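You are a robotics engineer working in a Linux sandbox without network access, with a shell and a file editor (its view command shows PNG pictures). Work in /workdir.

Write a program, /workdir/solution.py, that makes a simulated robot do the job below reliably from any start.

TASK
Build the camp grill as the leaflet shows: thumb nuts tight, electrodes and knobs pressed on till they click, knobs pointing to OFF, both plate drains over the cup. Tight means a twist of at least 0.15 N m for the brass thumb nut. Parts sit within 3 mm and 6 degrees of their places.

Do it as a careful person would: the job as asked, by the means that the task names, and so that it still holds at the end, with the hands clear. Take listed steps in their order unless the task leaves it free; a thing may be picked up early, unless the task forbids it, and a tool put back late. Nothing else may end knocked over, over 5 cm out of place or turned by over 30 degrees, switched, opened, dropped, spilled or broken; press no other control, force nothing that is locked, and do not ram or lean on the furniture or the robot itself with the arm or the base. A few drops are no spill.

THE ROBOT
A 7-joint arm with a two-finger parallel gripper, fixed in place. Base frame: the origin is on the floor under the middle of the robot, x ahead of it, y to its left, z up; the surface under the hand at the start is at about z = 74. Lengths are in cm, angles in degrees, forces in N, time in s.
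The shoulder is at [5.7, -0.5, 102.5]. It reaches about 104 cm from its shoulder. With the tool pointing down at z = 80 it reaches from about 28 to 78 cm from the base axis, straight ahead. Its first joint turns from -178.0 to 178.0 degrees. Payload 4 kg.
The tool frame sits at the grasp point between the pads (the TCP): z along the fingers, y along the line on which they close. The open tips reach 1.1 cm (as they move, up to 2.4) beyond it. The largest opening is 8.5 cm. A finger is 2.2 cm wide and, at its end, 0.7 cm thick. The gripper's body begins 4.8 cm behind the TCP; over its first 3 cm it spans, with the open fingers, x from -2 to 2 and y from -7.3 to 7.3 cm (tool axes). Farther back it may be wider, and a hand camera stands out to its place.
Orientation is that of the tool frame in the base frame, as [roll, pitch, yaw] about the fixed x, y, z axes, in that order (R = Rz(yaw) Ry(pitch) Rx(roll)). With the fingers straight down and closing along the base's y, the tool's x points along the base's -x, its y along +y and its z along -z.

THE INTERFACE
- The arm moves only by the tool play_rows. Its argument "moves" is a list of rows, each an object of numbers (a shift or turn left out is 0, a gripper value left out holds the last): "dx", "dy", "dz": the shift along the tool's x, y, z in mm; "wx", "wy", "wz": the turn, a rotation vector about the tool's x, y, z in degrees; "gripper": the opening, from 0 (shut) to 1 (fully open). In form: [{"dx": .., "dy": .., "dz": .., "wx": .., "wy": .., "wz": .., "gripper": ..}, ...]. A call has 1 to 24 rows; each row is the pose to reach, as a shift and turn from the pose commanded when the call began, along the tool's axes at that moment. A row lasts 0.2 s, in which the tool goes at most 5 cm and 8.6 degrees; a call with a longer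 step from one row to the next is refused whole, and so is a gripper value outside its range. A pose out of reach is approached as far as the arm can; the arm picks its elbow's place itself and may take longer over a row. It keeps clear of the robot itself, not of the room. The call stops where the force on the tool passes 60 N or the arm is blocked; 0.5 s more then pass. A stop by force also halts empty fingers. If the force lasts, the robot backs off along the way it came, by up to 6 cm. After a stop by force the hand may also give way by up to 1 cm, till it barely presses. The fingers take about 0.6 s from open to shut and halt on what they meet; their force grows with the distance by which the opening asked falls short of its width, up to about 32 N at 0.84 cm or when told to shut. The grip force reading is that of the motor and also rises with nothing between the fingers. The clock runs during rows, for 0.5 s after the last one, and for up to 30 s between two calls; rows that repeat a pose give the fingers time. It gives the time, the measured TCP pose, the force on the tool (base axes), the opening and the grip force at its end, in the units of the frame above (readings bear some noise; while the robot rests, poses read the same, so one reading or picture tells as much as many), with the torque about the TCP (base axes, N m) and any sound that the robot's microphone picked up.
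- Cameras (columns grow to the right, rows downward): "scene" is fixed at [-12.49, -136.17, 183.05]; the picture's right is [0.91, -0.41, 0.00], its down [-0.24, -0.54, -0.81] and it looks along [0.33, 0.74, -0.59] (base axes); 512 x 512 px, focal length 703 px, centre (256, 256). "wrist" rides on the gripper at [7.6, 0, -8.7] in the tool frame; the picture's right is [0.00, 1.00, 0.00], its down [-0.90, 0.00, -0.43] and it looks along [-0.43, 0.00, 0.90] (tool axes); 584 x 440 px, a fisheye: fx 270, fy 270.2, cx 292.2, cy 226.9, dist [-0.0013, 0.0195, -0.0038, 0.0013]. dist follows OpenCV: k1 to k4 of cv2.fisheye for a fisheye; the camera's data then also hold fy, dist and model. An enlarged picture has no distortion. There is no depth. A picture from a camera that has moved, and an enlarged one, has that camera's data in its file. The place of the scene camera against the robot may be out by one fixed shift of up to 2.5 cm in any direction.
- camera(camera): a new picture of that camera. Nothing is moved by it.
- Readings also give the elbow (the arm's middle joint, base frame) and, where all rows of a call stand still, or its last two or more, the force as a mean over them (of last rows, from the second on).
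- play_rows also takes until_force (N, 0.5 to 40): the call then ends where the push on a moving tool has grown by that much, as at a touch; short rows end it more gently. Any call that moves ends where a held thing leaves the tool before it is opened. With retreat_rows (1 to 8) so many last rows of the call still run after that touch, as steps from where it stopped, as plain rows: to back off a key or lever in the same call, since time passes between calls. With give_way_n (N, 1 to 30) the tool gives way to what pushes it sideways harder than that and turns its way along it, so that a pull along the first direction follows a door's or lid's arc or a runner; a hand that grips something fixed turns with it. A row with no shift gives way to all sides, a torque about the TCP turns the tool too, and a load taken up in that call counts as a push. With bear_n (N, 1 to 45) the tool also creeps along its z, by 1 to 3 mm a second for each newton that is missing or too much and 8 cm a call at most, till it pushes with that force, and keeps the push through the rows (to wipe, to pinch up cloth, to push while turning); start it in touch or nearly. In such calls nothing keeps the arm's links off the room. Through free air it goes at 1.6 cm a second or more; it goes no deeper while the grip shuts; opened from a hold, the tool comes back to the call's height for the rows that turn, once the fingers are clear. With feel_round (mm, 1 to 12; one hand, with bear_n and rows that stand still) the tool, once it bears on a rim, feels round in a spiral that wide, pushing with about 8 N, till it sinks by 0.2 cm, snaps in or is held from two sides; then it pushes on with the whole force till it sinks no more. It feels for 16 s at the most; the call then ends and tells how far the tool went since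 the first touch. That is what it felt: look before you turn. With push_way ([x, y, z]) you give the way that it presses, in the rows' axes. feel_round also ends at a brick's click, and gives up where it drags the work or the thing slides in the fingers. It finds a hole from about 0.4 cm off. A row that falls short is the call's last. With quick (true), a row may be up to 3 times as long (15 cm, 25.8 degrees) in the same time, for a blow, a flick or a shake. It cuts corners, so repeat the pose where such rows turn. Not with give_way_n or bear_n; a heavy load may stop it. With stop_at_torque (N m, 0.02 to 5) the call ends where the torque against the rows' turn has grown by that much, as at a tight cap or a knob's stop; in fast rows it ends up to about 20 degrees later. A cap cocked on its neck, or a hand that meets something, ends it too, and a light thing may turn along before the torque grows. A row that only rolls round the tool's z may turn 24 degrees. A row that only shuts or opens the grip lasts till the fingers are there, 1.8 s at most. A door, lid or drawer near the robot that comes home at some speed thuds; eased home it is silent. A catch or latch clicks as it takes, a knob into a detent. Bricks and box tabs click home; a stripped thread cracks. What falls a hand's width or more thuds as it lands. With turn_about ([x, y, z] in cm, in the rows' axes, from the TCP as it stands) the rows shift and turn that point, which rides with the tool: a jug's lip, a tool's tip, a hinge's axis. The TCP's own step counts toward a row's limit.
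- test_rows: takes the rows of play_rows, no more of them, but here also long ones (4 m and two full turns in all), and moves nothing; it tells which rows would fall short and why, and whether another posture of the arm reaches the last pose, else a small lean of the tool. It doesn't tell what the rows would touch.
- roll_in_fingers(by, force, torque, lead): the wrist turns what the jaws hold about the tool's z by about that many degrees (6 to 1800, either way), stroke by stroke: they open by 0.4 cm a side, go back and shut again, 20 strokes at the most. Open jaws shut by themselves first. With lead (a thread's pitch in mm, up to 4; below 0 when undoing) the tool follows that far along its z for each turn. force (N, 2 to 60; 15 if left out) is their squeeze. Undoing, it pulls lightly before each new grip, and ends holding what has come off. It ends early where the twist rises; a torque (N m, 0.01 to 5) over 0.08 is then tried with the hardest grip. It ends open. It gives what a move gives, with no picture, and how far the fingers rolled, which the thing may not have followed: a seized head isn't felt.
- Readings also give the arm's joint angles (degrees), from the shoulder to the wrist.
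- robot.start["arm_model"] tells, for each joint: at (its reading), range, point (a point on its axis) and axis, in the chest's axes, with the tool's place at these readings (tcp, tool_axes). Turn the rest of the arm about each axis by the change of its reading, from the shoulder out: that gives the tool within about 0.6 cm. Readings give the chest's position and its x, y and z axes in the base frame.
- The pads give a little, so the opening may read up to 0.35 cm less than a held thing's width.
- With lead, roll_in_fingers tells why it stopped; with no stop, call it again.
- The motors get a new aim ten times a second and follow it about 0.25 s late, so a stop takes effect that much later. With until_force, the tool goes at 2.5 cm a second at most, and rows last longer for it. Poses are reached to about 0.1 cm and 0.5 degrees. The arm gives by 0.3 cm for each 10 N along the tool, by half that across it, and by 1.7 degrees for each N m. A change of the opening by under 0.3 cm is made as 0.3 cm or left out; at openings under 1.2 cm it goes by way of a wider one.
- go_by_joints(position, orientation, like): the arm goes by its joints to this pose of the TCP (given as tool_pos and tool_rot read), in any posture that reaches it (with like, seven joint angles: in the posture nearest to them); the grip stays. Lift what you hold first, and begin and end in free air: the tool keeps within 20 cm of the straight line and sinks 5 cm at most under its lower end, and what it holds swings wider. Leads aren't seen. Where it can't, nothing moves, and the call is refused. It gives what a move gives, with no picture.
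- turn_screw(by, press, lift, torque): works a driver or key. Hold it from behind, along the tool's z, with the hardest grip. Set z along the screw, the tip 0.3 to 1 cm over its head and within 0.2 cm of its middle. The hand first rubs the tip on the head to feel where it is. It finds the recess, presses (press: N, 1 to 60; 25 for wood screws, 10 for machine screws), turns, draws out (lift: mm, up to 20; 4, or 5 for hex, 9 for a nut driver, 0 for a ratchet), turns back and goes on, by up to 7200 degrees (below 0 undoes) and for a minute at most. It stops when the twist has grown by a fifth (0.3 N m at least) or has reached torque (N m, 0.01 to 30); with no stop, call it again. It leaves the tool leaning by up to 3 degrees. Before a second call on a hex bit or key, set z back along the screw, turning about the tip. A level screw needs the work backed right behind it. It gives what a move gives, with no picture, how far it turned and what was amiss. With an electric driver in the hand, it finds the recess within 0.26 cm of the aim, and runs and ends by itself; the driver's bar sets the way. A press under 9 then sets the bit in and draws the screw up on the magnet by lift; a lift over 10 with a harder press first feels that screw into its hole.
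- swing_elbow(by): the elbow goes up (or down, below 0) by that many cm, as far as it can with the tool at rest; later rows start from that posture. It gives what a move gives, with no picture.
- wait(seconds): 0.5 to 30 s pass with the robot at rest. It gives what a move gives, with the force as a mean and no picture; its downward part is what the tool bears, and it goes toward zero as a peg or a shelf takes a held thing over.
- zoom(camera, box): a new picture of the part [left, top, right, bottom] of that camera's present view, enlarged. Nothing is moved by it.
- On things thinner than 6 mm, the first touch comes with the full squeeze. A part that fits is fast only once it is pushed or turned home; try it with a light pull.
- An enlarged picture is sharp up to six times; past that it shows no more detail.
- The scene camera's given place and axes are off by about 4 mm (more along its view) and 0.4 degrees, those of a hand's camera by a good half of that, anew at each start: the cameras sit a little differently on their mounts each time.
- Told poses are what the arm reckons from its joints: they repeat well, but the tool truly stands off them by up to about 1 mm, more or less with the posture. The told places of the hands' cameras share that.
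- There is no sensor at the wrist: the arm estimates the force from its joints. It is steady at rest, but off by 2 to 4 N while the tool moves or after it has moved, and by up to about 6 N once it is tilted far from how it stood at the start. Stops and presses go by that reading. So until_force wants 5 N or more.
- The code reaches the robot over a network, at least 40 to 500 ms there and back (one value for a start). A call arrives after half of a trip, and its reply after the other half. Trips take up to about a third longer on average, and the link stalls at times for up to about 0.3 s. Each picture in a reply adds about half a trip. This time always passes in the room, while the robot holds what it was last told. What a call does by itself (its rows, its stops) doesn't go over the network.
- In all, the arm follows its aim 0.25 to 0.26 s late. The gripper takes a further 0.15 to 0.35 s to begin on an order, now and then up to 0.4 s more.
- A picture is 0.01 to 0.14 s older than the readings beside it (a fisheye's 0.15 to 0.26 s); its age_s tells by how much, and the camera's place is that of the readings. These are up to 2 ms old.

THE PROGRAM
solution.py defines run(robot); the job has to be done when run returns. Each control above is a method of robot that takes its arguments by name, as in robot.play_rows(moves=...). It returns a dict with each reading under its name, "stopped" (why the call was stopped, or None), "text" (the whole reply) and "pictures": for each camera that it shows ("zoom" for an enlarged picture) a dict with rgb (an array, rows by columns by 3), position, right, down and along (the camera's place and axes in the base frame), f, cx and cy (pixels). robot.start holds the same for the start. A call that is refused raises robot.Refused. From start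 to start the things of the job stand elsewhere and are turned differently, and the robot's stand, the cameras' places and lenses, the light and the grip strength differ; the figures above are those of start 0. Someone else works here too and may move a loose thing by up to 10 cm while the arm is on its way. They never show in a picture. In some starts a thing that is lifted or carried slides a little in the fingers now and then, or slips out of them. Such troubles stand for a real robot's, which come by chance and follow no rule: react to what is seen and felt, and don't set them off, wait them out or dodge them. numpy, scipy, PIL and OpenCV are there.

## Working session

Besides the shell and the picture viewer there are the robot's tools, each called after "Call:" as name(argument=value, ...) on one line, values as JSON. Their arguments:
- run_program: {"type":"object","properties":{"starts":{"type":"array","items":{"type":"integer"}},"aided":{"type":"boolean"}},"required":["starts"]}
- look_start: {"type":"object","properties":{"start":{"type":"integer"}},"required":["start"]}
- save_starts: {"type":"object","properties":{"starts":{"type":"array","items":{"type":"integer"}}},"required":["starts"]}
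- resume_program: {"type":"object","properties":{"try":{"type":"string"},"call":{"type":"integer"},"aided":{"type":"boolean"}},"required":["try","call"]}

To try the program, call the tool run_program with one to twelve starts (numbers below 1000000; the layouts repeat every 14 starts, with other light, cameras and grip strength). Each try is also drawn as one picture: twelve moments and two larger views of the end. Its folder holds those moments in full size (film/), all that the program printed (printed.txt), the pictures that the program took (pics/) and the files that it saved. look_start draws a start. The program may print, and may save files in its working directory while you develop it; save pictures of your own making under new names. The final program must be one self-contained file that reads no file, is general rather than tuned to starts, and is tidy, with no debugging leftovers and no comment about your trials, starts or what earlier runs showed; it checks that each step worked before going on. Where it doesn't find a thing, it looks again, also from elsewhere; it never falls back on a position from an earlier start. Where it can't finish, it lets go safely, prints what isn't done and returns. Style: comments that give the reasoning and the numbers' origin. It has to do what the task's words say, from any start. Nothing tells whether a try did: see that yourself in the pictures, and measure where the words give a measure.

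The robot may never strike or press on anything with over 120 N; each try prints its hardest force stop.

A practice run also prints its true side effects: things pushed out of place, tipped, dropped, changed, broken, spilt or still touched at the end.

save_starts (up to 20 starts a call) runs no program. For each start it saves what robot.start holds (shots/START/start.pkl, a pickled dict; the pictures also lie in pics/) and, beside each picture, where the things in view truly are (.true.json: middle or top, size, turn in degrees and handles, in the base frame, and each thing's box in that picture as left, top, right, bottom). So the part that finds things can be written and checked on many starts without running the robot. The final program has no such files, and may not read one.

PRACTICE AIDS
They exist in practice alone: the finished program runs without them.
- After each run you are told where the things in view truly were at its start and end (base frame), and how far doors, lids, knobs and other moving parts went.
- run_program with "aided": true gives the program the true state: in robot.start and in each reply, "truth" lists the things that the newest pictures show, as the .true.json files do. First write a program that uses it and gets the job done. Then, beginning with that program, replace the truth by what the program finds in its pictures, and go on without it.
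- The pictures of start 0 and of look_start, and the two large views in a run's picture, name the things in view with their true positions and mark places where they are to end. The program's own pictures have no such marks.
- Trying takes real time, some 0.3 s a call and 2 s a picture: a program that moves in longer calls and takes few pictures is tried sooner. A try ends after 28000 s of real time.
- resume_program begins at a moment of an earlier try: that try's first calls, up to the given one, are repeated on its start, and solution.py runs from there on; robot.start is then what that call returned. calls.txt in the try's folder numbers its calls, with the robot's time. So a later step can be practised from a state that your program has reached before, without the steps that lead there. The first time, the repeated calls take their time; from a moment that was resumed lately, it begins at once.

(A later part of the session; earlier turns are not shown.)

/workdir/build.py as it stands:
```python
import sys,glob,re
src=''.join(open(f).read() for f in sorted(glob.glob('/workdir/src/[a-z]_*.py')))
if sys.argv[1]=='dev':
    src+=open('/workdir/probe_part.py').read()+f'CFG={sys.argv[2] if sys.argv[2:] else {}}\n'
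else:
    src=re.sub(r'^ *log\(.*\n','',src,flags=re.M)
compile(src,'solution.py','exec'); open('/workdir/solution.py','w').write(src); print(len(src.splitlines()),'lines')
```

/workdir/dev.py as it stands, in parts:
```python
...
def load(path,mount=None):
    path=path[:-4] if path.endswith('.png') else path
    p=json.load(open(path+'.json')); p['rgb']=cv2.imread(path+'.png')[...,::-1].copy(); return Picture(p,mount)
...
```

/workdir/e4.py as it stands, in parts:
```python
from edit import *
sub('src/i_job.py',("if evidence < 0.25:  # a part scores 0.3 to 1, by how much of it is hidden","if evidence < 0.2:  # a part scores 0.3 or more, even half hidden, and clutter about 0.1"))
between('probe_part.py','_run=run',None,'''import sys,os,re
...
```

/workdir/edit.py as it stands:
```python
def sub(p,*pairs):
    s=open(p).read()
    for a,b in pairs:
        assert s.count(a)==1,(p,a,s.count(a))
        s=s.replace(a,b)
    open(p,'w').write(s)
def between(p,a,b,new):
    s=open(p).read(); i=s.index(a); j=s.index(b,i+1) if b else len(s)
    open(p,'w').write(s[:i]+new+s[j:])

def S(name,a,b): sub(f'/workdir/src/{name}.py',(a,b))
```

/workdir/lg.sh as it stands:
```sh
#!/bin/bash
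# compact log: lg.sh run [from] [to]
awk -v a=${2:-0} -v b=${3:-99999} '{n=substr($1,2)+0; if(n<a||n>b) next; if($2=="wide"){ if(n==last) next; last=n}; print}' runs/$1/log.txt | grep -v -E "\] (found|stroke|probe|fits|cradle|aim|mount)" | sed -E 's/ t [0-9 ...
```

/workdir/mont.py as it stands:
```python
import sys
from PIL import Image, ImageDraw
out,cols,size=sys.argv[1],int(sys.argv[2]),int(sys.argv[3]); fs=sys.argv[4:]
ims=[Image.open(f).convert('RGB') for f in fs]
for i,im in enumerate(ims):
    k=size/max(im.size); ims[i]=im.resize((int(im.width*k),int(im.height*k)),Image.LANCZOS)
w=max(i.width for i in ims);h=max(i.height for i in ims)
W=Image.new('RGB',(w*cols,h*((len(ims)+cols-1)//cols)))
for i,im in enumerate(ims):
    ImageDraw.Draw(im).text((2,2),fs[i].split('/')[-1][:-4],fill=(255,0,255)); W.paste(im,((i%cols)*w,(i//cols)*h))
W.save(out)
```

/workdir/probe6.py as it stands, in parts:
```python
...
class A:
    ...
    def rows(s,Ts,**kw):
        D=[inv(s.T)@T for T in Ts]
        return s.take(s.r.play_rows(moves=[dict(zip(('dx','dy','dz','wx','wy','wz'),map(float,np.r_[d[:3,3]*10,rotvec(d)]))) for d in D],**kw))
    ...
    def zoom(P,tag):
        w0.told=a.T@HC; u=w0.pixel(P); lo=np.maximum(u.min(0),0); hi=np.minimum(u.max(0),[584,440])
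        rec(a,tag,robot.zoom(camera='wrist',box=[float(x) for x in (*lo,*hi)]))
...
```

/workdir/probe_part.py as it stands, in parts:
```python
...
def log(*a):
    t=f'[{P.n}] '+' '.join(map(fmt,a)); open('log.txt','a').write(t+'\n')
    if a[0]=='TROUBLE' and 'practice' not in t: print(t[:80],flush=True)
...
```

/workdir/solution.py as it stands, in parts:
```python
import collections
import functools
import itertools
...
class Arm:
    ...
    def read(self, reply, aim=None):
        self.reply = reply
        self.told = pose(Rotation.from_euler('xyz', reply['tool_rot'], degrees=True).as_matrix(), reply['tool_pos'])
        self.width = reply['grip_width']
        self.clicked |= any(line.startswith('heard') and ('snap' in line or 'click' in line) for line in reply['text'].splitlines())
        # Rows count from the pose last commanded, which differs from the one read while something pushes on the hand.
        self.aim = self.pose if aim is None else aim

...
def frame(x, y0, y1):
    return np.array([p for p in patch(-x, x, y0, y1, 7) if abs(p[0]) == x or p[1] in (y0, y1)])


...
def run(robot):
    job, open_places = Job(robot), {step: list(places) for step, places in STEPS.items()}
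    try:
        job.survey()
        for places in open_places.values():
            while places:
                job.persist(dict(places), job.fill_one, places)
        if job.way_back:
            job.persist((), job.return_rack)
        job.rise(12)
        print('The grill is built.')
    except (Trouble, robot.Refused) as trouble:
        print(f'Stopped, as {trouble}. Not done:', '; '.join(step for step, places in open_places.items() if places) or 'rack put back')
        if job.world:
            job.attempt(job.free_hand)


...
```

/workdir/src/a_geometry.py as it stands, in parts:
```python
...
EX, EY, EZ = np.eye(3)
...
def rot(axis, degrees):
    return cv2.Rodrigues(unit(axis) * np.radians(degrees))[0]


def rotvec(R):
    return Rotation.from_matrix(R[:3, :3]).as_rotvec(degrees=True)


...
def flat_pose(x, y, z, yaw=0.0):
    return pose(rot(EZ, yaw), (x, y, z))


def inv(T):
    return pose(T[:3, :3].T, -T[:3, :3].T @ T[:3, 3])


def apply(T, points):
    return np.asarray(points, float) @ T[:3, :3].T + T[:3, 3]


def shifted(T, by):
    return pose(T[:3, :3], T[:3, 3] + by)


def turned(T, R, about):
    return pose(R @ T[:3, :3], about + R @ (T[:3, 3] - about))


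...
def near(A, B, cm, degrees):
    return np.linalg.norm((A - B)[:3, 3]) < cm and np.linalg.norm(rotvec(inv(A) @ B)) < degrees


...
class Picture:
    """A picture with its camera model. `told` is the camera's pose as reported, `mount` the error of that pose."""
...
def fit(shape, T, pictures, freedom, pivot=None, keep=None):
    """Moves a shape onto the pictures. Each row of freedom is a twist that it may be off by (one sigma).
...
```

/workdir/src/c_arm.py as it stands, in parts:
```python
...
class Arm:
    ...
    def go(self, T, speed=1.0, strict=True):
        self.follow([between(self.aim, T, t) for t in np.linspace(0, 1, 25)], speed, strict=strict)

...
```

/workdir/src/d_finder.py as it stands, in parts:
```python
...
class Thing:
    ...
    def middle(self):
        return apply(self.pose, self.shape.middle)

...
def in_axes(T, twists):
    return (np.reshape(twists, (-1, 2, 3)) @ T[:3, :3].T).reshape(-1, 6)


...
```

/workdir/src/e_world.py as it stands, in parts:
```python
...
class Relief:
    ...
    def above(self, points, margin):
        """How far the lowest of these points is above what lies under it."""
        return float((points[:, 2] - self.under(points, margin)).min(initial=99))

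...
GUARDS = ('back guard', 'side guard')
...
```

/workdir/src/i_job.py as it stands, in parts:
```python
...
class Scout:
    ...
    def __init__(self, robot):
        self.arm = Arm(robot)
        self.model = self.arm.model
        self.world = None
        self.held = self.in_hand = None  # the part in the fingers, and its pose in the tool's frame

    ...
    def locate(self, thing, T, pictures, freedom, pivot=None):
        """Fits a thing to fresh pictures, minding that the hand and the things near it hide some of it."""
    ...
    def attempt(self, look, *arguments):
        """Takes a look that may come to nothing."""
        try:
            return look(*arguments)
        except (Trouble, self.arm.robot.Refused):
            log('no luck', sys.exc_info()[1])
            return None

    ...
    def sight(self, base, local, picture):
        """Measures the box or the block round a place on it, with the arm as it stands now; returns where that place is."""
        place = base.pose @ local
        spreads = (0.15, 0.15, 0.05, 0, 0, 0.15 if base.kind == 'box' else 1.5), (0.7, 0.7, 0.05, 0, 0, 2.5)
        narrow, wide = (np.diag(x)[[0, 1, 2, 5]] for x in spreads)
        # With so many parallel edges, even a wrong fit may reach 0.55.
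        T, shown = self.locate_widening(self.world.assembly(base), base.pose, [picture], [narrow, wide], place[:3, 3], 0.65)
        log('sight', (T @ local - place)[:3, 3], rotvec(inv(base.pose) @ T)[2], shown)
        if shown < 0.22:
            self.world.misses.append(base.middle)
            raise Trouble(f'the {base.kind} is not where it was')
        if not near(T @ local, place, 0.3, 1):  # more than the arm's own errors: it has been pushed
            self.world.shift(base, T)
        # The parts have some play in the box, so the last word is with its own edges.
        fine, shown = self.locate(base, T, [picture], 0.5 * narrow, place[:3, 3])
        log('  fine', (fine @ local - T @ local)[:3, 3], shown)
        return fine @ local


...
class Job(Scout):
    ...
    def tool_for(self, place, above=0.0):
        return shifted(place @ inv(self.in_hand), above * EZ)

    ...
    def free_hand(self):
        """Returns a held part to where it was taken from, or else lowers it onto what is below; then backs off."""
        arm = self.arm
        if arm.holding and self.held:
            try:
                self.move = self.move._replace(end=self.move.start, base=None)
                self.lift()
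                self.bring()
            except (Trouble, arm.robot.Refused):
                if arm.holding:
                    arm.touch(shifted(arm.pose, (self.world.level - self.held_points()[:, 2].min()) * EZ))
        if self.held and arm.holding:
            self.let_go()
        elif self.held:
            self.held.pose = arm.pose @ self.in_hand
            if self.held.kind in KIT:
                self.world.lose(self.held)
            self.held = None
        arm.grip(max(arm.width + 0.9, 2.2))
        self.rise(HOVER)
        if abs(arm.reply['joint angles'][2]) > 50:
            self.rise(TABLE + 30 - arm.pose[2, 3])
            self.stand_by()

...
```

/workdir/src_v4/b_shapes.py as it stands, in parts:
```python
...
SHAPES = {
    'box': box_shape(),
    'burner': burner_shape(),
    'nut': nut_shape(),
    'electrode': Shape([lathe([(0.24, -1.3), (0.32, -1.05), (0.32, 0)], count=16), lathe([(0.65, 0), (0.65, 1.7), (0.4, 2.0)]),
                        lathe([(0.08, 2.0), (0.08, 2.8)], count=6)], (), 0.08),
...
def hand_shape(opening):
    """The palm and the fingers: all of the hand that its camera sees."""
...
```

Call:
run_program(starts=[21,24], aided=true)

```text
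start 21: the program ran to its end; ended at 1263 s after 583 calls; force stops 0; side effects: none; picture: runs/034_start21/film.png
truly, at the start (base frame, cm): green fire box middle [48.2, 1.7, 77.7], turned -94.0 degrees; burner tube middle [31.3, 12.1, 74.9], turned -178.0 degrees; heat tent middle [36.9, -21.5, 75.1], turned -79.0 degrees; flat cooking plate middle [56.4, 29.4, 75.3], turned -96.0 degrees; burner tube middle [36.1, 51.4, 74.9], turned -116.0 degrees; heat tent middle [34.7, -33.2, 75.1], turned 172.0 degrees; ribbed cooking plate middle [56.1, -25.5, 75.3], turned -91.0 degrees; side wind guard middle [52.5, 48.2, 78.6], turned 0.0 degrees; side wind guard middle [52.5, 44.7, 78.6], turned 0.0 degrees; back wind guard middle [52.5, 41.2, 78.6], turned 0.0 degrees; drip cup middle [36.2, 39.2, 75.8], turned -45.0 degrees; brass thumb nut middle [61.4, -54.0, 75.0], turned -100.0 degrees; spark electrode middle [45.0, -49.1, 74.6], turned 99.0 degrees; grey gas knob middle [37.3, -44.4, 75.4], turned 82.0 degrees; brass thumb nut middle [40.8, -31.0, 75.0], turned 167.0 degrees; spark electrode middle [58.5, -49.5, 74.6], turned 140.0 degrees
truly, at the end (base frame, cm): green fire box middle [48.2, 1.7, 77.7], turned -94.0 degrees; heat tent middle [36.9, -21.5, 75.1], turned -79.0 degrees; flat cooking plate middle [50.6, 9.2, 82.1], turned -94.0 degrees; heat tent middle [34.7, -33.2, 75.1], turned 172.0 degrees; ribbed cooking plate middle [49.6, -6.1, 82.1], turned -94.0 degrees; side wind guard middle [29.3, 42.3, 74.1], turned -93.0 degrees; side wind guard middle [49.5, -14.5, 82.0], turned 176.0 degrees; back wind guard middle [60.0, 1.0, 82.0], turned 86.0 degrees; drip cup middle [39.3, 2.3, 79.2], turned -94.0 degrees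; brass thumb nut middle [61.4, -54.0, 75.0], turned -100.0 degrees; spark electrode middle [45.0, -49.1, 74.6], turned 99.0 degrees; grey gas knob middle [37.3, -44.4, 75.4], turned 82.0 degrees; brass thumb nut middle [40.8, -31.0, 75.0], turned 167.0 degrees; spark electrode middle [58.5, -49.5, 74.6], turned 140.0 degrees; grey gas knob middle [57.6, -37.1, 75.4], turned 79.0 degrees; burner block middle [35.3, 27.0, 74.7], turned -82.0 degrees
[232] TROUBLE the hand cannot get at the back guard t 491.70 z 89.85 F (0.50 0.3
[377] TROUBLE the rows must be a list of 1 to 24 entries t 825.00 z 83.48 F (-1.
[509] TROUBLE the rows must be a list of 1 to 24 entries t 1113.30 z 83.43 F (0.
[534] TROUBLE the rows must be a list of 1 to 24 entries t 1162.50 z 83.68 F (-0
[570] TROUBLE the rows must be a list of 1 to 24 entries t 1239.40 z 83.40 F (-0
GAVE UP wind guards in their clips the rows must be a list of 1 to 24 entries
calls 583 real 2016 cpu 195

start 24: the program ran to its end; ended at 1061 s after 529 calls; force stops 0; side effects: none; picture: runs/034_start24/film.png
truly, at the start (base frame, cm): green fire box middle [46.6, 3.7, 77.7], turned -85.0 degrees; burner tube middle [28.4, 12.5, 74.9], turned 1.0 degrees; heat tent middle [32.3, -21.3, 75.1], turned 173.0 degrees; flat cooking plate middle [50.7, 33.9, 75.3], turned 79.0 degrees; burner tube middle [33.8, 30.0, 75.5], turned -175.0 degrees; heat tent middle [38.5, -49.4, 75.1], turned -72.0 degrees; ribbed cooking plate middle [49.6, -24.2, 75.3], turned -96.0 degrees; side wind guard middle [47.8, 55.6, 78.6], turned 4.0 degrees; side wind guard middle [48.1, 52.2, 78.6], turned 4.0 degrees; back wind guard middle [48.4, 48.7, 78.6], turned 4.0 degrees; drip cup middle [31.5, 45.8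, 75.8], turned -162.0 degrees; brass thumb nut middle [64.2, -19.2, 75.0], turned 47.0 degrees; spark electrode middle [34.1, -31.1, 74.6], turned 173.0 degrees; grey gas knob middle [30.0, -37.7, 75.4], turned -145.0 degrees; brass thumb nut middle [69.3, -34.0, 75.0], turned -68.0 degrees; spark electrode middle [73.2, -37.9, 74.6], turned 180.0 degrees
truly, at the end (base frame, cm): green fire box middle [46.6, 3.7, 77.7], turned -85.0 degrees; heat tent middle [32.3, -21.3, 75.1], turned 173.0 degrees; flat cooking plate middle [47.9, 11.5, 82.1], turned -85.0 degrees; heat tent middle [38.5, -49.4, 75.1], turned -72.0 degrees; ribbed cooking plate middle [49.1, -3.8, 82.1], turned -85.0 degrees; side wind guard middle [47.7, 20.1, 82.0], turned 5.0 degrees; side wind guard middle [50.5, -12.2, 82.0], turned -175.0 degrees; back wind guard middle [58.3, 4.7, 82.0], turned -85.0 degrees; drip cup middle [37.7, 3.0, 79.2], turned 95.0 degrees; brass thumb nut middle [64.2, -19.2, 75.0], turned 47.0 degrees; spark electrode middle [34.1, -31.1, 74.6], turned 173.0 degrees; grey gas knob middle [30.0, -37.7, 75.4], turned -145.0 degrees; brass thumb nut middle [69.3, -34.0, 75.0], turned -68.0 degrees; spark electrode middle [73.2, -37.9, 74.6], turned 180.0 degrees; grey gas knob middle [29.3, -49.1, 75.4], turned -11.0 degrees; leaflet middle [76.6, 11.3, 87.3], turned -88.0 degrees
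[119] TROUBLE the fingers met something on their way to the ribbed plate t 244.7
[163] TROUBLE it slipped out of the fingers t 321.10 z 89.31 F (-2.60 -1.20 0.80
[363] TROUBLE the rows must be a list of 1 to 24 entries t 719.10 z 84.12 F (-2.
[422] TROUBLE it slipped out of the fingers t 837.80 z 86.49 F (-2.50 -1.80 -0.7
calls 529 real 1822 cpu 175
```

```bash
cd /workdir; f() { grep -v "found\|fits\|  fine\|wide\|truth\| aim \|sight\|in hand" runs/$1/log.txt | awk -F'[][]' -v a=$2 -v b=$3 '$2>=a && $2<=b' | sed 's/ t [0-9.]* z .*Tz.*w [0-9.]*//; s/(0.00 0.00 0.00)/0/g' | cut -c1-165; }; f 034_start21 160 600
```

```text
[160] drawn 8.53 (29.17 59.62 75.10 0.00 0.00 83.36) (-18.96 14.12 0.00) (0.00 0.00 -62.53) got (-18.81 14.03 -0.05) (-0.05 -0.31 -62.50)  
[167] examine back guard 0.89 (38.90 41.86 73.83) (0.36 -0.32 0.03) tilt 89.77
[171] drawn 8.53 (51.93 54.44 75.10 0.00 0.00 3.24) (-2.56 2.11 0.00) (0.00 0.00 -45.17) got (-2.31 2.22 0.01) (0.36 -0.38 -45.40)  
[178] examine back guard 1.27 (35.84 44.70 73.83) (-0.21 -0.20 0.00) tilt 90.07
[182] drawn 8.53 (55.46 54.66 75.10 0.00 0.00 -39.93) (0.04 -0.27 0.00) (0.00 0.00 -15.54) got (0.35 -0.29 -0.06) (0.14 -0.28 -15.50)  
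[189] examine back guard 1.30 (35.87 44.89 73.84) (-0.25 0.15 0.08) tilt 89.95
[193] drawn 8.53 (55.38 54.68 75.10 0.00 0.00 -50.69) (-7.53 -0.24 0.00) (0.00 0.00 -4.70) got (-7.41 -0.18 0.01) (0.10 -0.10 -4.80)  
[200] examine back guard 1.21 (28.95 44.93 73.86) (0.49 0.12 0.01) tilt 89.90
[200] take fallen back guard Grasp 0.30 (67.64 48.62 73.87 -83.28 -33.85 22.52) -> (0.99 54.13 86.14 0.00 0.00 85.15) tilt 0.00
[203] down -0.06 (0.06 0.01 0.03)
[204] width 0.32 19.50
[213] landed 2.36 (0.13 0.06)  S
[219] landed 2.30 (0.18 -0.06)  S
[226] landed -0.32 (0.26 -0.02)  
[232] check back guard (-0.00 -0.43 -2.53) (-8.79 0.20 0.15) 0.51
[232] TROUBLE the hand cannot get at the back guard  
[240] examine back guard 0.81 (65.36 1.31 73.87) (5.41 0.36 -5.25) tilt 91.00
[244] drawn 8.53 (1.37 58.16 75.10 0.00 0.00 -4.77) (3.41 24.29 0.00) (0.00 0.00 -46.60) got (3.51 24.25 -0.01) (-0.00 -0.23 -46.60)  
[251] examine back guard 1.11 (68.29 24.65 73.86) (-0.15 -0.09 -0.01) tilt 89.73
[255] drawn 8.53 (22.57 66.57 75.10 0.00 0.00 109.64) (-18.23 7.48 0.00) (-0.00 -0.00 -92.21) got (-17.83 7.40 -0.04) (0.22 -0.13 -92.20)  
[262] examine back guard 0.93 (48.84 31.66 73.81) (0.17 -0.50 -0.01) tilt 89.66
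[266] drawn 8.53 (36.67 54.45 75.10 0.00 0.00 8.54) (-12.64 12.24 0.00) (0.00 0.00 -45.22) got (-12.46 12.35 -0.07) (0.40 -0.17 -45.50)  
[273] examine back guard 1.29 (35.73 44.60 73.79) (-0.31 -0.31 0.07) tilt 90.02
[277] drawn 8.53 (55.39 54.41 75.10 0.00 0.00 -47.10) (-7.38 -0.02 0.00) (0.00 0.00 -8.29) got (-7.26 0.11 0.01) (0.11 -0.19 -8.10)  
[284] examine back guard 1.21 (28.88 44.78 73.87) (0.41 -0.11 0.07) tilt 89.82
[284] take fallen back guard Grasp 0.30 (67.64 48.44 73.88 -83.15 -33.98 22.45) -> (0.99 54.13 86.14 0.00 0.00 85.15) tilt 0.00
[287] down -0.03 (0.03 0.04 0.04)
[288] width 0.27 20.80
[297] landed 0.37 (0.05 0.05)  S
[303] check back guard (0.02 -0.08 -0.12) (-4.05 0.14 -0.01) 0.79
[303] == wind guards in their clips 2
[303] take side guard (0) (44.00 64.49 82.74 0.00 0.00 -44.14) -> (21.07 48.95 86.14 0.00 0.00 -24.94)
[307] inspect side guard (0.30 0.62 0.03) (-6.65 0.04 -5.49) 0.50
[310] down 0.05 (0.02 -0.02 0.05)
[311] width 0.27 20.20
[316] DROP 14 19 (51.72 17.57 93.32)
[316] TROUBLE practice drop  
[330] examine side guard 0.91 (53.55 22.04 73.85) (-0.01 0.01 0.08) tilt 90.42
[336] examine side guard 0.92 (53.57 22.04 73.80) (0.02 0.00 -0.05) tilt 89.91
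[340] drawn 8.53 (26.13 52.77 75.10 0.00 0.00 72.42) (-9.13 14.79 0.00) (0.00 0.00 -58.56) got (-9.01 14.74 -0.03) (0.43 -0.05 -58.60)  
[347] examine side guard 0.90 (43.31 36.96 73.80) (-0.12 -0.27 0.04) tilt 90.00
[351] drawn 8.53 (44.69 53.72 75.10 0.00 0.00 -2.52) (-7.16 4.48 0.00) (0.00 0.00 -42.17) got (-6.85 4.56 -0.02) (0.22 -0.57 -42.00)  
[358] examine side guard 1.19 (36.01 42.12 73.80) (-0.16 -0.25 0.04) tilt 90.07
[362] drawn 8.53 (53.50 52.46 75.10 0.00 0.00 -51.40) (-7.68 0.09 0.00) (0.00 0.00 -2.11) got (-7.49 0.04 0.00) (-0.00 0.10 -2.00)  
[369] examine side guard 1.12 (28.87 42.34 73.82) (0.36 0.13 0.01) tilt 89.97
[369] take fallen side guard Grasp 0.30 (66.54 46.27 73.82 -83.28 -34.05 22.55) -> (21.07 48.95 86.14 0.00 0.00 -24.94) tilt 0.00
[372] down 0.02 (-0.02 0.04 -0.01)
[373] width 0.27 20.30
[377] TROUBLE the rows must be a list of 1 to 24 entries  
[394] examine side guard 1.10 (29.43 42.32 73.83) (0.53 -0.02 -0.09) tilt 89.74
[398] drawn 8.53 (59.78 48.92 75.10 0.00 0.00 -62.67) (-1.09 -0.01 0.00) (0.00 0.00 2.88) got (-0.97 0.03 -0.04) (-0.01 -0.40 2.80)  
[405] examine side guard 1.09 (28.56 42.33 73.80) (0.09 0.03 0.02) tilt 89.99
[405] take fallen side guard Grasp 0.30 (66.88 46.13 73.80 -83.41 -33.79 22.07) -> (-18.37 45.84 86.14 0.00 0.00 14.51) tilt 0.00
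[408] down 0.02 (-0.02 -0.00 0.00)
[409] width 0.27 20.10
[419] landed 0.48 (-0.01 -0.00)  S
[425] check side guard (-0.07 -0.01 -0.01) (0.07 0.35 0.14) 0.79
[425] == wind guards in their clips 1
[425] take side guard (0) (46.15 66.98 82.74 0.00 0.00 -46.29) -> (21.07 48.95 86.14 0.00 0.00 -24.94)
[429] inspect side guard (0.58 0.44 0.03) (-6.61 -0.02 -5.71) 0.73
[431] down -0.02 (0.07 -0.03 -0.02)
[432] width 0.27 20.00
[437] DROP 7 20 (54.78 35.89 86.96)
[437] TROUBLE practice drop  
[451] examine side guard 1.08 (53.41 36.89 74.95) (0.02 0.03 0.01) tilt 106.46
[457] examine side guard 1.07 (53.41 36.89 74.93) (-0.01 -0.01 -0.01) tilt 106.55
[461] drawn 0.00 (37.90 60.07 77.95 0.00 0.00 0.00) (-1.25 -2.17 0.00) 0 got (-1.09 -1.96 -1.39) (0.32 -0.25 0.10)  
[468] examine side guard 1.10 (52.68 35.67 73.80) (-0.19 -0.25 -0.44) tilt 89.94
[472] drawn 8.53 (38.24 59.57 75.10 0.00 0.00 45.94) (-15.84 5.80 0.00) (0.00 0.00 -64.18) got (-15.54 5.96 -0.01) (0.38 -0.03 -64.00)  
[479] examine side guard 1.18 (36.01 42.15 73.79) (-0.12 -0.28 0.01) tilt 90.15
[483] drawn 8.53 (53.84 52.75 75.10 0.00 0.00 -32.89) (-0.09 -0.33 0.00) (0.00 0.00 -20.97) got (0.15 -0.23 -0.04) (0.04 -0.20 -20.80)  
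[490] examine side guard 1.22 (35.77 42.37 73.79) (-0.31 0.03 0.04) tilt 90.16
[494] drawn 8.53 (53.93 52.57 75.10 0.00 0.00 -48.32) (-7.42 -0.24 0.00) (0.00 0.00 -5.62) got (-7.34 -0.15 -0.01) (0.21 -0.19 -5.50)  
[501] examine side guard 1.15 (28.63 42.38 73.85) (0.20 0.04 0.07) tilt 89.85
[501] take fallen side guard Grasp 0.30 (66.85 46.22 73.86 -83.44 -33.31 22.00) -> (21.07 48.95 86.14 0.00 0.00 -24.94) tilt 0.00
[504] down 0.02 (-0.02 0.02 0.01)
[505] width 0.27 20.60
[509] TROUBLE the rows must be a list of 1 to 24 entries  
[526] examine side guard 1.14 (29.02 42.38 73.84) (0.39 -0.02 -0.06) tilt 89.84
[526] take fallen side guard Grasp 0.30 (66.44 46.46 73.85 -83.88 -32.16 21.30) -> (21.07 48.95 86.14 0.00 0.00 -24.94) tilt 0.00
[529] down -0.08 (0.08 0.01 0.03)
[530] width 0.32 20.50
[534] TROUBLE the rows must be a list of 1 to 24 entries  
[551] examine side guard 1.14 (29.47 42.30 73.81) (0.43 -0.07 -0.06) tilt 89.98
[555] drawn 8.53 (59.74 48.92 75.10 0.00 0.00 -62.82) (-1.13 0.01 0.00) (0.00 0.00 3.08) got (-0.95 0.00 -0.03) (0.11 0.20 2.90)  
[562] examine side guard 1.12 (28.69 42.36 73.83) (0.18 0.11 0.04) tilt 89.90
[562] take fallen side guard Grasp 0.30 (66.79 46.27 73.84 -83.84 -32.44 21.35) -> (21.07 48.95 86.14 0.00 0.00 -24.94) tilt 0.00
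[565] down -0.02 (0.02 -0.03 -0.00)
[566] width 0.27 20.10
[570] TROUBLE the rows must be a list of 1 to 24 entries  
[570] GAVE UP wind guards in their clips the rows must be a list of 1 to 24 entries
```

```bash
cd /workdir && cat > f.sh <<'EOF'
#!/bin/bash
grep -v "found\|fits\|  fine\|wide\|truth\| aim \|sight\|in hand\|probe\|stroke\|down \|width" runs/$1/log.txt | awk -F'[][]' -v a=${2:-0} -v b=${3:-9999} '$2>=a && $2<=b' | sed 's/ t [0-9.]* z .*Tz.*w [0-9.]*//; s/(0.00 0.00 0.00)/0/g' | cut -c1-${W:-150}
EOF
chmod +x f.sh; W=170 ./lg.sh 034_start21 204 232; W=130 ./f.sh 034_start24 100 | grep -v "drawn 8\|examine"; ls runs/034_start21/o02[0-3]*
```

```text
[204] width 0.32 19.50
[210] in hand (-0.01 -0.14 0.01) (0.05 0.0 -0.03) 0.69 0.00
[210] sight (-0.05 -0.03 0.1) -0.03 0.60
[210]   fine (0.03 0.03 -0.01) 0.55
[213] landed 2.36 (0.13 0.06) z 88.87 F (-0.7 0.3 -0.6) w 0.32  S
[216] in hand (0.32 0.0 -0.06) (-0.0 0.28 -0.01) 0.79 0.00
[216] sight (-0.05 0.01 0.08) -0.02 0.60
[216]   fine (0.03 0.02 -0.01) 0.55
[219] landed 2.3 (0.18 -0.06) z 88.72 F (3.3 1.8 -0.2) w 0.36  S
[222] in hand (-0.07 0.0 -0.13) (0.01 0.72 0.01) 0.73 0.00
[222] sight (-0.06 -0.03 0.09) -0.03 0.61
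[222]   fine (0.03 0.01 -0.02) 0.55
[226] landed -0.32 (0.26 -0.02) z 85.97 F (5.1 2.2 2.1) w 0.41  
[232] sight (-0.1 0.03 0.19) -0.01 0.65
[232]   fine (0.0 0.0 0.0) 0.00
[232] check back guard (-0.0 -0.43 -2.53) (-8.79 0.2 0.15) 0.51
[232] TROUBLE the hand cannot get at the back guard z 89.85 F (0.5 0.3 0.3) w 8.52  
[110] landed 0.19 (-0.01 0.02)  S
[114] check flat plate (-0.19 0.01 0.12) (0.21 -1.77 0.04) 0.56
[114] == plates draining over the cup 1
[114] take ribbed plate (0) (-36.06 53.77 77.45 0.00 0.00 29.83) -> (-14.12 45.87 84.15 0.00 0.00 19.07)
[116] inspect ribbed plate (-0.00 -0.08 0.00) (0.00 0.00 0.08) 0.53
[119] TROUBLE the fingers met something on their way to the ribbed plate  S
[128] take fallen ribbed plate Grasp 0.35 (-36.36 50.85 77.49 0.10 -0.44 31.13) -> (-14.12 45.87 84.15 0.00 0.00 19.07) tilt 0.00
[143] landed 0.46 (-0.02 -0.06)  S
[149] landed 0.26 (-0.03 -0.01)  S
[153] check ribbed plate (-0.00 -0.02 0.08) (0.22 -0.13 -0.05) 0.57
[153] == wind guards in their clips 3
[153] take back guard (0) (48.82 64.51 82.95 0.00 0.00 -44.49) -> (5.07 52.93 86.35 0.00 0.00 89.87)
[157] inspect back guard (-0.01 -0.14 0.01) (-3.13 -0.24 0.03) 0.73
[163] TROUBLE it slipped out of the fingers  S
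[227] take fallen back guard Grasp 0.30 (75.48 52.32 74.09 -88.74 -14.45 9.41) -> (6.63 52.95 86.55 -14.99 0.44 88.31) tilt 0.00
[242] landed 0.20 (-0.02 0.03)  S
[248] check back guard (0.16 0.67 0.04) (0.88 -0.12 -0.03) 0.75
[248] take back guard (0) (5.25 52.26 86.38 0.00 0.00 89.67) -> (5.07 52.93 86.35 0.00 0.00 89.87)
[252] inspect back guard (0.31 -0.06 0.00) (0.12 -1.40 -0.03) 0.81
[263] landed 0.16 (0.02 0.02)  S
[269] check back guard (0.10 0.70 0.11) (0.86 -0.03 -0.09) 0.79
[269] take back guard (0) (5.19 52.23 86.46 0.00 0.00 89.67) -> (5.07 52.93 86.35 0.00 0.00 89.87)
[273] inspect back guard (0.39 -0.03 0.00) (0.17 -1.95 0.17) 0.75
[284] landed 0.19 (0.04 -0.04)  S
[290] check back guard (0.04 0.58 0.04) (-0.26 0.21 -0.14) 0.67
[290] == wind guards in their clips 2
[290] take side guard (0) (50.96 67.01 82.95 0.00 0.00 -46.63) -> (-15.23 46.22 86.35 0.00 0.00 20.18)
[294] inspect side guard (0.02 -0.18 0.01) (-3.12 -0.24 0.01) 0.74
[302] DROP 15 45 (58.12 31.08 89.71)
[302] TROUBLE practice drop  
[355] take fallen side guard Grasp 0.30 (75.13 49.78 74.08 -88.59 -16.01 10.45) -> (24.79 47.65 86.55 5.09 14.11 -19.85) tilt 0.00
[363] TROUBLE the rows must be a list of 1 to 24 entries  
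[391] take fallen side guard Grasp 0.30 (74.21 48.95 74.06 -82.43 -36.28 24.07) -> (-15.23 46.22 86.35 0.00 0.00 20.18) tilt 0.00
[405] landed 0.05 (0.08 0.06)  S
[411] check side guard (0.06 0.02 0.06) (2.72 0.29 -0.09) 0.79
[411] == wind guards in their clips 1
[411] take side guard (2) (53.84 68.65 83.15 -11.41 -9.74 130.49) -> (24.79 47.65 86.55 5.09 14.11 -19.85)
[417] inspect side guard (-0.04 -0.20 0.01) (-3.37 -0.26 0.04) 0.74
[422] TROUBLE it slipped out of the fingers  S
[443] take fallen side guard Grasp 0.30 (53.67 68.40 83.18 -11.37 -9.78 130.71) -> (24.79 47.65 86.55 5.09 14.11 -19.85) tilt 0.00
[454] DROP 25 35 (50.23 24.84 92.16)
[454] TROUBLE practice drop  
[508] take fallen side guard Grasp 0.30 (74.10 48.69 74.10 -80.87 -39.00 25.91) -> (25.40 46.30 86.35 0.00 0.00 -20.45) tilt 0.00
[522] landed 0.09 (-0.02 -0.04)  S
[528] check side guard (0.03 0.05 0.08) (-2.45 0.15 0.17) 0.83
runs/034_start21/o0210_1_backguard.jpg
runs/034_start21/o0210_2_x.jpg
runs/034_start21/o0210_3_x.jpg
runs/034_start21/o0210_4_box.jpg
runs/034_start21/o0216_1_backguard.jpg
runs/034_start21/o0216_2_x.jpg
runs/034_start21/o0216_3_x.jpg
runs/034_start21/o0216_4_box.jpg
runs/034_start21/o0222_1_backguard.jpg
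runs/034_start21/o0222_2_x.jpg
runs/034_start21/o0222_3_x.jpg
runs/034_start21/o0222_4_box.jpg
runs/034_start21/o0232_1_x.jpg
runs/034_start21/o0232_2_x.jpg
runs/034_start21/o0232_3_box.jpg
runs/034_start21/o0232_4_backguard.jpg
runs/034_start21/o0232_5_backguard.jpg
runs/034_start21/o0232_6_backguard.jpg
runs/034_start21/o0232_7_backguard.jpg
```

```bash
cd /workdir && grep "in hand" runs/034_start21/log.txt | tail -7; grep "in hand" runs/034_start24/log.txt | tail -6; grep mount runs/034_start2[14]/log.txt; python3 mont.py pics/m.png 3 520 runs/034_start21/o0210_1_backguard.jpg runs/034_start21/o0222_1_backguard.jpg runs/034_start21/o0210_4_box.jpg; grep -A9 "^\[211\]" runs/034_start21/replies.txt | cut -c1-200
```

```text
[222] in hand (-0.07 0.00 -0.13) (0.01 0.72 0.01) 0.73 0.00
[294] in hand (-0.04 -0.09 0.03) (-0.08 -0.31 0.07) 0.78 0.00
[382] in hand (0.01 -0.17 0.02) (-0.04 -0.23 0.08) 0.65 0.00
[416] in hand (-0.03 0.02 -0.12) (-0.00 -0.78 0.10) 0.54 0.00
[514] in hand (-0.00 -0.18 0.02) (-0.06 -0.13 0.11) 0.64 0.00
[539] in hand (-0.00 -0.21 0.08) (0.02 -0.11 0.12) 0.67 0.00
[575] in hand (-0.01 -0.21 0.07) (0.13 -0.40 0.22) 0.67 0.00
[237] in hand (0.02 -0.05 -0.12) (0.16 0.47 -0.26) 0.62 0.00
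[260] in hand (0.05 -0.02 -0.00) (0.17 0.06 -0.22) 0.79 0.00
[281] in hand (-0.01 -0.03 0.00) (0.08 -0.11 -0.13) 0.78 0.00
[368] in hand (0.05 -0.18 0.22) (-0.05 0.28 -0.65) 0.60 0.00
[402] in hand (0.07 -0.01 0.03) (0.16 -0.21 -0.26) 0.58 0.00
[519] in hand (0.12 0.01 0.03) (0.02 -0.26 -0.20) 0.53 0.00
runs/034_start21/log.txt:[27] mount (0.13 0.29 -0.25) (0.05 0.09 0.03) pads (-0.13 -0.04 0.34) 0.83 box (47.90 1.75 73.70) -93.86
runs/034_start24/log.txt:[27] mount (-0.16 -0.03 -0.57) (-0.09 -0.05 -0.04) pads (-0.01 0.08 0.17) 0.79 box (46.51 3.63 73.90) -85.05
[211] play_rows 6 {} 459.00 (60.41 1.15 89.16) (179.40 0.00 86.60) F (3.20 -1.00 2.40) T (0.10 -0.12 0.19) w 0.32 J (-7 40 -15 79 11 62 77) ()
[212] play_rows 13 {'until_force': 5} 460.40 (60.38 1.13 88.96) (179.70 0.00 86.50) F (2.50 0.40 -0.30) T (-0.39 -0.50 0.09) w 0.36 J (-7 40 -15 79 11 62 77) (stopped in row 4: the force on the tool c
[213] play_rows 15 {'until_force': 5} 461.90 (60.41 1.13 88.87) (179.50 0.00 86.70) F (-0.70 0.30 -0.60) T (-0.36 -0.83 0.27) w 0.32 J (-7 40 -15 79 11 61 77) (stopped in row 4: the force on the tool 
[214] play_rows 2 {} 462.90 (60.35 1.14 89.05) (179.80 0.00 86.40) F (1.90 1.10 -0.30) T (-0.31 -0.43 0.21) w 0.36 J (-7 40 -15 79 11 62 77) ()
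[215] play_rows 6 {'until_force': 8} 464.80 (62.78 0.84 89.26) (-179.70 0.20 86.00) F (-2.90 0.60 0.20) T (-0.24 -0.52 0.05) w 0.27 J (-7 44 -14 72 11 66 78) ()
[217] play_rows 6 {} 467.80 (60.34 0.76 89.02) (179.70 0.10 86.30) F (3.10 -0.50 -0.10) T (-0.10 -0.32 0.24) w 0.36 J (-8 40 -15 79 11 62 77) ()
[218] play_rows 13 {'until_force': 5} 469.20 (60.41 0.71 88.76) (179.60 0.20 86.40) F (0.40 -1.80 0.70) T (-0.03 -0.61 0.27) w 0.36 J (-8 40 -15 79 11 61 77) (stopped in row 4: the force on the tool c
[219] play_rows 15 {'until_force': 5} 470.90 (60.44 0.73 88.72) (179.70 0.00 86.50) F (3.30 1.80 -0.20) T (-0.61 -0.17 0.32) w 0.36 J (-8 41 -15 79 11 61 78) (stopped in row 5: the force on the tool c
[220] play_rows 2 {} 471.90 (60.30 0.73 88.83) (179.90 0.20 86.50) F (3.20 1.30 -1.50) T (-0.21 -0.43 0.29) w 0.36 J (-8 41 -15 79 11 62 77) ()
[221] play_rows 6 {'until_force': 8} 473.80 (62.67 0.59 89.11) (-179.60 0.40 85.70) F (-1.60 1.10 0.40) T (-0.15 -0.29 0.09) w 0.27 J (-7 44 -14 72 11 66 77) ()
```

View /workdir/pics/m.png

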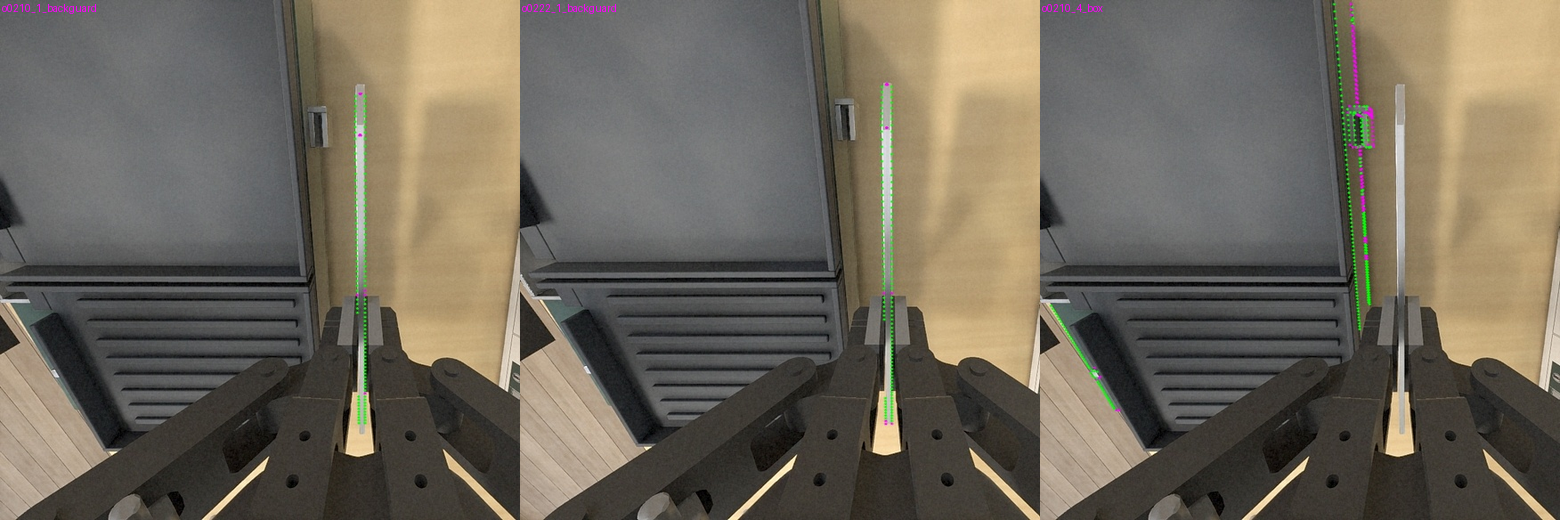

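```bash
cd /workdir && cat > tfits.py <<'EOF'
from dev import *
import json,glob
def fits(run):
    f=open(f'runs/{run}/fits.pkl','rb'); out=[]
    while True:
        try: out.append(pickle.load(f))
        except EOFError: return out
_P={}
def pic_for(run,told,mount,blockers,width):
    if run not in _P: _P[run]=[(j,json.load(open(j))) for j in sorted(glob.glob(f'runs/{run}/pics/*zoom.json'))]
    c=[(j,d) for j,d in _P[run] if np.allclose(d['position'],told[:3,3],atol=.003)]
    j,d=c[-1]; d=dict(d); d['rgb']=cv2.imread(j[:-5]+'.png')[...,::-1].copy(); p=Picture(d,mount)
    p.blockers=[(SHAPES[n] if n else hand_shape(round(width,1)),B,g) for n,B,g in blockers]; return p
EOF
ls runs/034_start21/pics | sed -n '100,104p'; cat > /tmp/t.py <<'EOF'
from tfits import *
for run,ns in (('034_start21',(210,216,222,294,416)),('034_start24',(237,260))):
  for n in ns:
    r=[r for r in fits(run) if r[0]==n and 'guard' in r[1]][0]; _,kind,T,fr,piv,res,A,w,ps=r
    p=pic_for(run,*ps[0],w); o=[]
    for th in (-6,-4,-2,0,2,4,6):
        T0=turned(T,rot(A[:3,1],th),piv)
        F,s=fit(SHAPES[kind],T0,[p],in_axes(A,np.diag([.4,.08,.1,.4,.7,.4])),piv)
        D=inv(A)@F@inv(T)@A; pp=apply(inv(A),piv); d=apply(D,pp)-pp
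        o.append('%.2f x%.2f z%.2f t%.1f'%(s,d[0],d[2],rotvec(D)[1]))
    print(n,*o,sep=' | ')
EOF
PYTHONPATH=.:$PYTHONPATH python3 /tmp/t.py
```

```text
220_zoom.png
222_zoom.json
222_zoom.png
224_zoom.json
224_zoom.png
210 | 0.75 x0.42 z0.00 t-5.9 | 0.73 x0.26 z-0.02 t-3.4 | 0.77 x0.26 z-0.01 t-1.6 | 0.78 x0.26 z0.01 t-0.1 | 0.75 x0.26 z0.05 t1.4 | 0.73 x0.19 z0.02 t3.9 | 0.72 x0.17 z0.02 t5.9
216 | 0.74 x0.24 z-0.01 t-5.9 | 0.75 x0.46 z-0.00 t-3.9 | 0.75 x0.33 z-0.03 t-1.3 | 0.79 x0.33 z-0.01 t0.3 | 0.79 x0.33 z0.02 t1.8 | 0.75 x0.34 z0.05 t3.3 | 0.75 x0.27 z0.01 t5.9
222 | 0.72 x0.18 z-0.01 t-5.9 | 0.73 x0.11 z-0.00 t-3.9 | 0.73 x0.06 z-0.00 t-2.0 | 0.72 x-0.06 z-0.03 t0.7 | 0.77 x-0.06 z-0.02 t2.4 | 0.77 x-0.05 z0.02 t3.9 | 0.74 x-0.03 z0.05 t5.3
294 | 0.76 x-0.10 z-0.00 t-6.0 | 0.77 x-0.04 z-0.03 t-3.4 | 0.80 x-0.04 z-0.00 t-1.9 | 0.79 x-0.04 z0.03 t-0.3 | 0.75 x-0.03 z0.05 t1.3 | 0.75 x-0.11 z0.02 t3.9 | 0.74 x-0.11 z0.02 t5.9
416 | 0.46 x-0.14 z0.07 t-5.3 | 0.49 x-0.12 z0.00 t-3.5 | 0.53 x-0.04 z-0.09 t-1.3 | 0.53 x-0.03 z-0.11 t-0.8 | 0.50 x0.01 z0.12 t1.8 | 0.48 x0.02 z0.00 t3.8 | 0.45 x0.06 z-0.10 t5.3
237 | 0.59 x-0.11 z-0.02 t-5.8 | 0.59 x-0.07 z-0.02 t-3.8 | 0.61 x-0.02 z-0.02 t-1.8 | 0.62 x0.02 z-0.10 t0.4 | 0.67 x0.10 z0.02 t2.3 | 0.67 x0.15 z-0.06 t3.1 | 0.64 x-0.25 z-0.11 t5.4
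260 | 0.75 x-0.04 z-0.02 t-5.9 | 0.76 x-0.02 z-0.02 t-3.9 | 0.77 x0.05 z-0.04 t-1.5 | 0.79 x0.05 z-0.01 t0.0 | 0.77 x0.06 z0.02 t1.5 | 0.70 x0.15 z-0.00 t4.0 | 0.69 x0.22 z0.00 t5.9
```

```bash
cd /workdir && grep -h "mount" runs/02[4-9]*/log.txt runs/03*/log.txt | sed 's/[()]//g' | awk '{printf "%s %s %s | pads %s %s %s | z %s sum %.2f\n",$3,$4,$5,$10,$11,$12,$17,$17+$12}' | sort -u
```

```text
-0.03 -0.06 -0.09 | pads 0.10 0.04 0.13 | z 73.87 sum 74.00
-0.05 0.03 -0.04 | pads 0.00 -0.14 0.27 | z 73.69 sum 73.96
-0.05 0.03 0.24 | pads -0.14 0.11 0.13 | z 73.83 sum 73.96
-0.05 0.04 -0.08 | pads 0.01 -0.14 0.25 | z 73.73 sum 73.98
-0.06 0.03 0.24 | pads -0.14 0.11 0.12 | z 73.83 sum 73.95
-0.07 0.02 0.24 | pads -0.13 0.09 0.13 | z 73.83 sum 73.96
-0.07 0.05 -0.12 | pads 0.01 -0.16 0.19 | z 73.77 sum 73.96
-0.08 -0.04 0.16 | pads 0.09 0.09 0.08 | z 73.90 sum 73.98
-0.10 0.07 -0.10 | pads -0.02 -0.18 0.21 | z 73.72 sum 73.93
-0.11 0.15 0.16 | pads -0.03 0.02 0.15 | z 73.85 sum 74.00
-0.13 0.11 0.08 | pads 0.08 0.04 0.14 | z 73.82 sum 73.96
-0.15 0.09 -0.10 | pads -0.02 -0.22 0.20 | z 73.75 sum 73.95
-0.15 0.10 0.11 | pads 0.08 0.03 0.18 | z 73.79 sum 73.97
-0.16 -0.03 -0.57 | pads -0.01 0.08 0.17 | z 73.90 sum 74.07
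-0.16 -0.07 0.13 | pads 0.08 -0.09 0.13 | z 73.87 sum 74.00
-0.20 -0.12 -0.01 | pads -0.17 -0.02 0.23 | z 73.72 sum 73.95
-0.30 0.11 -0.07 | pads -0.15 -0.12 0.21 | z 73.77 sum 73.98
-0.31 -0.25 0.14 | pads -0.08 -0.08 0.17 | z 73.85 sum 74.02
0.01 0.09 -0.39 | pads -0.12 -0.07 0.22 | z 73.74 sum 73.96
0.03 -0.12 0.02 | pads 0.06 0.10 0.20 | z 73.79 sum 73.99
0.05 0.02 0.06 | pads -0.16 -0.02 0.18 | z 73.87 sum 74.05
0.10 0.30 -0.26 | pads -0.14 -0.03 0.31 | z 73.71 sum 74.02
0.13 0.29 -0.25 | pads -0.13 -0.04 0.34 | z 73.70 sum 74.04
0.19 0.03 0.52 | pads -0.04 -0.17 0.34 | z 73.68 sum 74.02
0.19 0.08 0.14 | pads -0.12 0.03 0.16 | z 73.77 sum 73.93
```

```bash
cd /workdir && grep -n "def pose" -A3 src/a_geometry.py | sed -n 6,14p; cat > /tmp/e6.py <<'EOF'
from edit import *
S('i_job',"""            arm.offset, arm.aim = inv(arm.told) @ T, T
""","""            # Along the fingers, though, it is the camera that is in doubt, as it has seen the box only from above.
            deep = (inv(arm.told) @ T)[2, 3]
            arm.mount, box.pose = shifted(arm.mount, -deep * arm.camera[2, :3]), shifted(box.pose, deep * EZ)
            arm.aim = T @ flat_pose(0, 0, -deep)
            arm.offset = inv(arm.told) @ arm.aim
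""")
S('c_arm',"""        for part in np.array_split(np.arange(len(path) - 1), int(rows[-1] // 17) + 1):
            start, end = rows[part[0]], rows[part[-1] + 1]
""","""        cuts = np.linspace(0, rows[-1], int(rows[-1] // 17) + 2)
        for start, end in zip(cuts, cuts[1:]):
""")
S('i_job',"""        # Right over its slot, a guard would hide the clips.
        outward = 2.5 * (kind in GUARDS) * place[:3, 1] * np.sign(place[:2, 1] @ (place[:2, 3] - base.middle[:2]))
""","""        # Right over its slot, a guard would hide the clips. It also comes in higher, as one of its ends may hang low.
        outward = (kind in GUARDS) * (0.7 * EZ + 2.5 * place[:3, 1] * np.sign(place[:2, 1] @ (place[:2, 3] - base.middle[:2])))
        clear = entry + 0.5 + outward[2]
""")
S('i_job',"arm.go(self.tool_for(aim, entry + 0.5), 0.2)","arm.go(self.tool_for(aim, clear), 0.2)")
S('i_job',"""            log('landed', height,""","""            borne = arm.reply['stopped'] and height > -0.35
            log('landed', height,""")
S('i_job',"(height > -0.35 or base.kind == 'block')","(borne or base.kind == 'block')")
S('i_job',"(entry + 0.5 - height) * EZ), 0.2)","(clear - height) * EZ), 0.2)")
S('i_job',"""        # A guard is seen less exactly; but it is either down in both clips, or 2 cm higher at one end at least.
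        return near(goal, T, *((0.6, 7) if thing.kind in GUARDS else (0.33, 5)))
""","""        # A guard is seen less exactly, and leans; but it is either down in both clips, or 2 cm higher at one end at least.
        return near(goal, T, 1.1, 7) and abs(T[2, 3] - goal[2, 3]) < 0.55 if thing.kind in GUARDS else near(goal, T, 0.33, 5)
""")
S('i_job',"""        narrow = self.locate(thing, T, pictures, freedoms[0], pivot)
""","""        narrow = self.locate(thing, T, pictures, freedoms[0], pivot)
""")
S('i_job',"""                                        apply(arm.pose, pinch))
""","""                                        apply(arm.pose, pinch), 0.75 if thing.kind in GUARDS else 0.45)
""")
EOF
python3 /tmp/e6.py 2>&1 || PYTHONPATH=. python3 /tmp/e6.py; sed -n '/^class Picture/,/def ray/p' src/a_geometry.py | head -40
```

```text
221:    def pose(self):
222-        return self.told @ self.mount
223-
224-    @property
class Picture:
    """A picture with its camera model. `told` is the camera's pose as reported, `mount` the error of that pose."""

    def __init__(self, data, mount=None):
        self.rgb = data.get('rgb')
        u, _, vt = np.linalg.svd(np.array([data['right'], data['down'], data['along']], float).T)
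        self.told = pose(u @ vt, data['position'])
        self.mount = np.eye(4) if mount is None else mount
        self.focal = np.array([data['f'], data.get('fy', data['f'])], float)
        self.centre = np.array([data['cx'], data['cy']], float) - 0.5
        self.dist = np.array(data['dist'], float) if data.get('model') == 'fisheye' else None
        self.blockers = []
        self._slopes = None

    @property
    def pose(self):
        return self.told @ self.mount

    @property
    def eye(self):
        return self.pose[:3, 3]

    def _bent(self, t):
        return t * (1 + np.polyval(self.dist[::-1], t * t) * t * t)

    def pixel(self, points):
        q = apply(inv(self.pose), points)
        if self.dist is None:
            return self.centre + self.focal * q[..., :2] / q[..., 2:].clip(1e-3)
        r = np.linalg.norm(q[..., :2], axis=-1, keepdims=True) + 1e-9
        return self.centre + self.focal * q[..., :2] / r * self._bent(np.arctan2(r, q[..., 2:]).clip(0, 1.6))

    def ray(self, pixels):
```

```bash
cd /workdir && cat > /tmp/e7.py <<'EOF'
from edit import *
import re
S('i_job',"""        fine, shown = self.locate(base, T, [picture], 0.5 * narrow, place[:3, 3])
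        log('  fine', (fine @ local - T @ local)[:3, 3], shown)
        return fine @ local
""","""        return self.locate(base, T, [picture], 0.5 * narrow, place[:3, 3])[0] @ local
""")
s=open('src/i_job.py').read()
s=s.replace("except (Trouble, self.arm.robot.Refused):","except self.mishaps:").replace("except (Trouble, arm.robot.Refused):","except self.mishaps:")
open('src/i_job.py','w').write(s)
S('i_job',"""        self.world = None
""","""        self.mishaps = Trouble, robot.Refused, ValueError  # the last comes from fits to pictures that show too little
        self.world = None
""")
S('z_run',"except (Trouble, robot.Refused) as trouble:","except Exception as trouble:  # whatever it is, the hand has to be made safe")
S('a_geometry',"import collections\n",'''"""Builds the camp grill from its kit, in the leaflet's order.

The hand's camera surveys the table and is calibrated on the fire box. Each part is found by its colours, and its pose by fitting
a model of its edges to enlarged pictures. Before it goes in, the part in the fingers and its place are measured in one picture;
touch, the click of a catch, the nut's resistance and a last look tell that it is home. A part that slips or is moved is looked
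for, turned the right way up if need be, and taken again.

Lengths are in cm, angles in degrees and forces in N; poses are 4 x 4 matrices in the robot's base frame.
"""
import collections
''')
EOF
PYTHONPATH=. python3 /tmp/e7.py; python3 build.py final && python3 -m pyflakes solution.py 2>&1 | head; python3 build.py dev "{}"
```

```text
2482 lines
python3.13: No module named pyflakes
2604 lines
```

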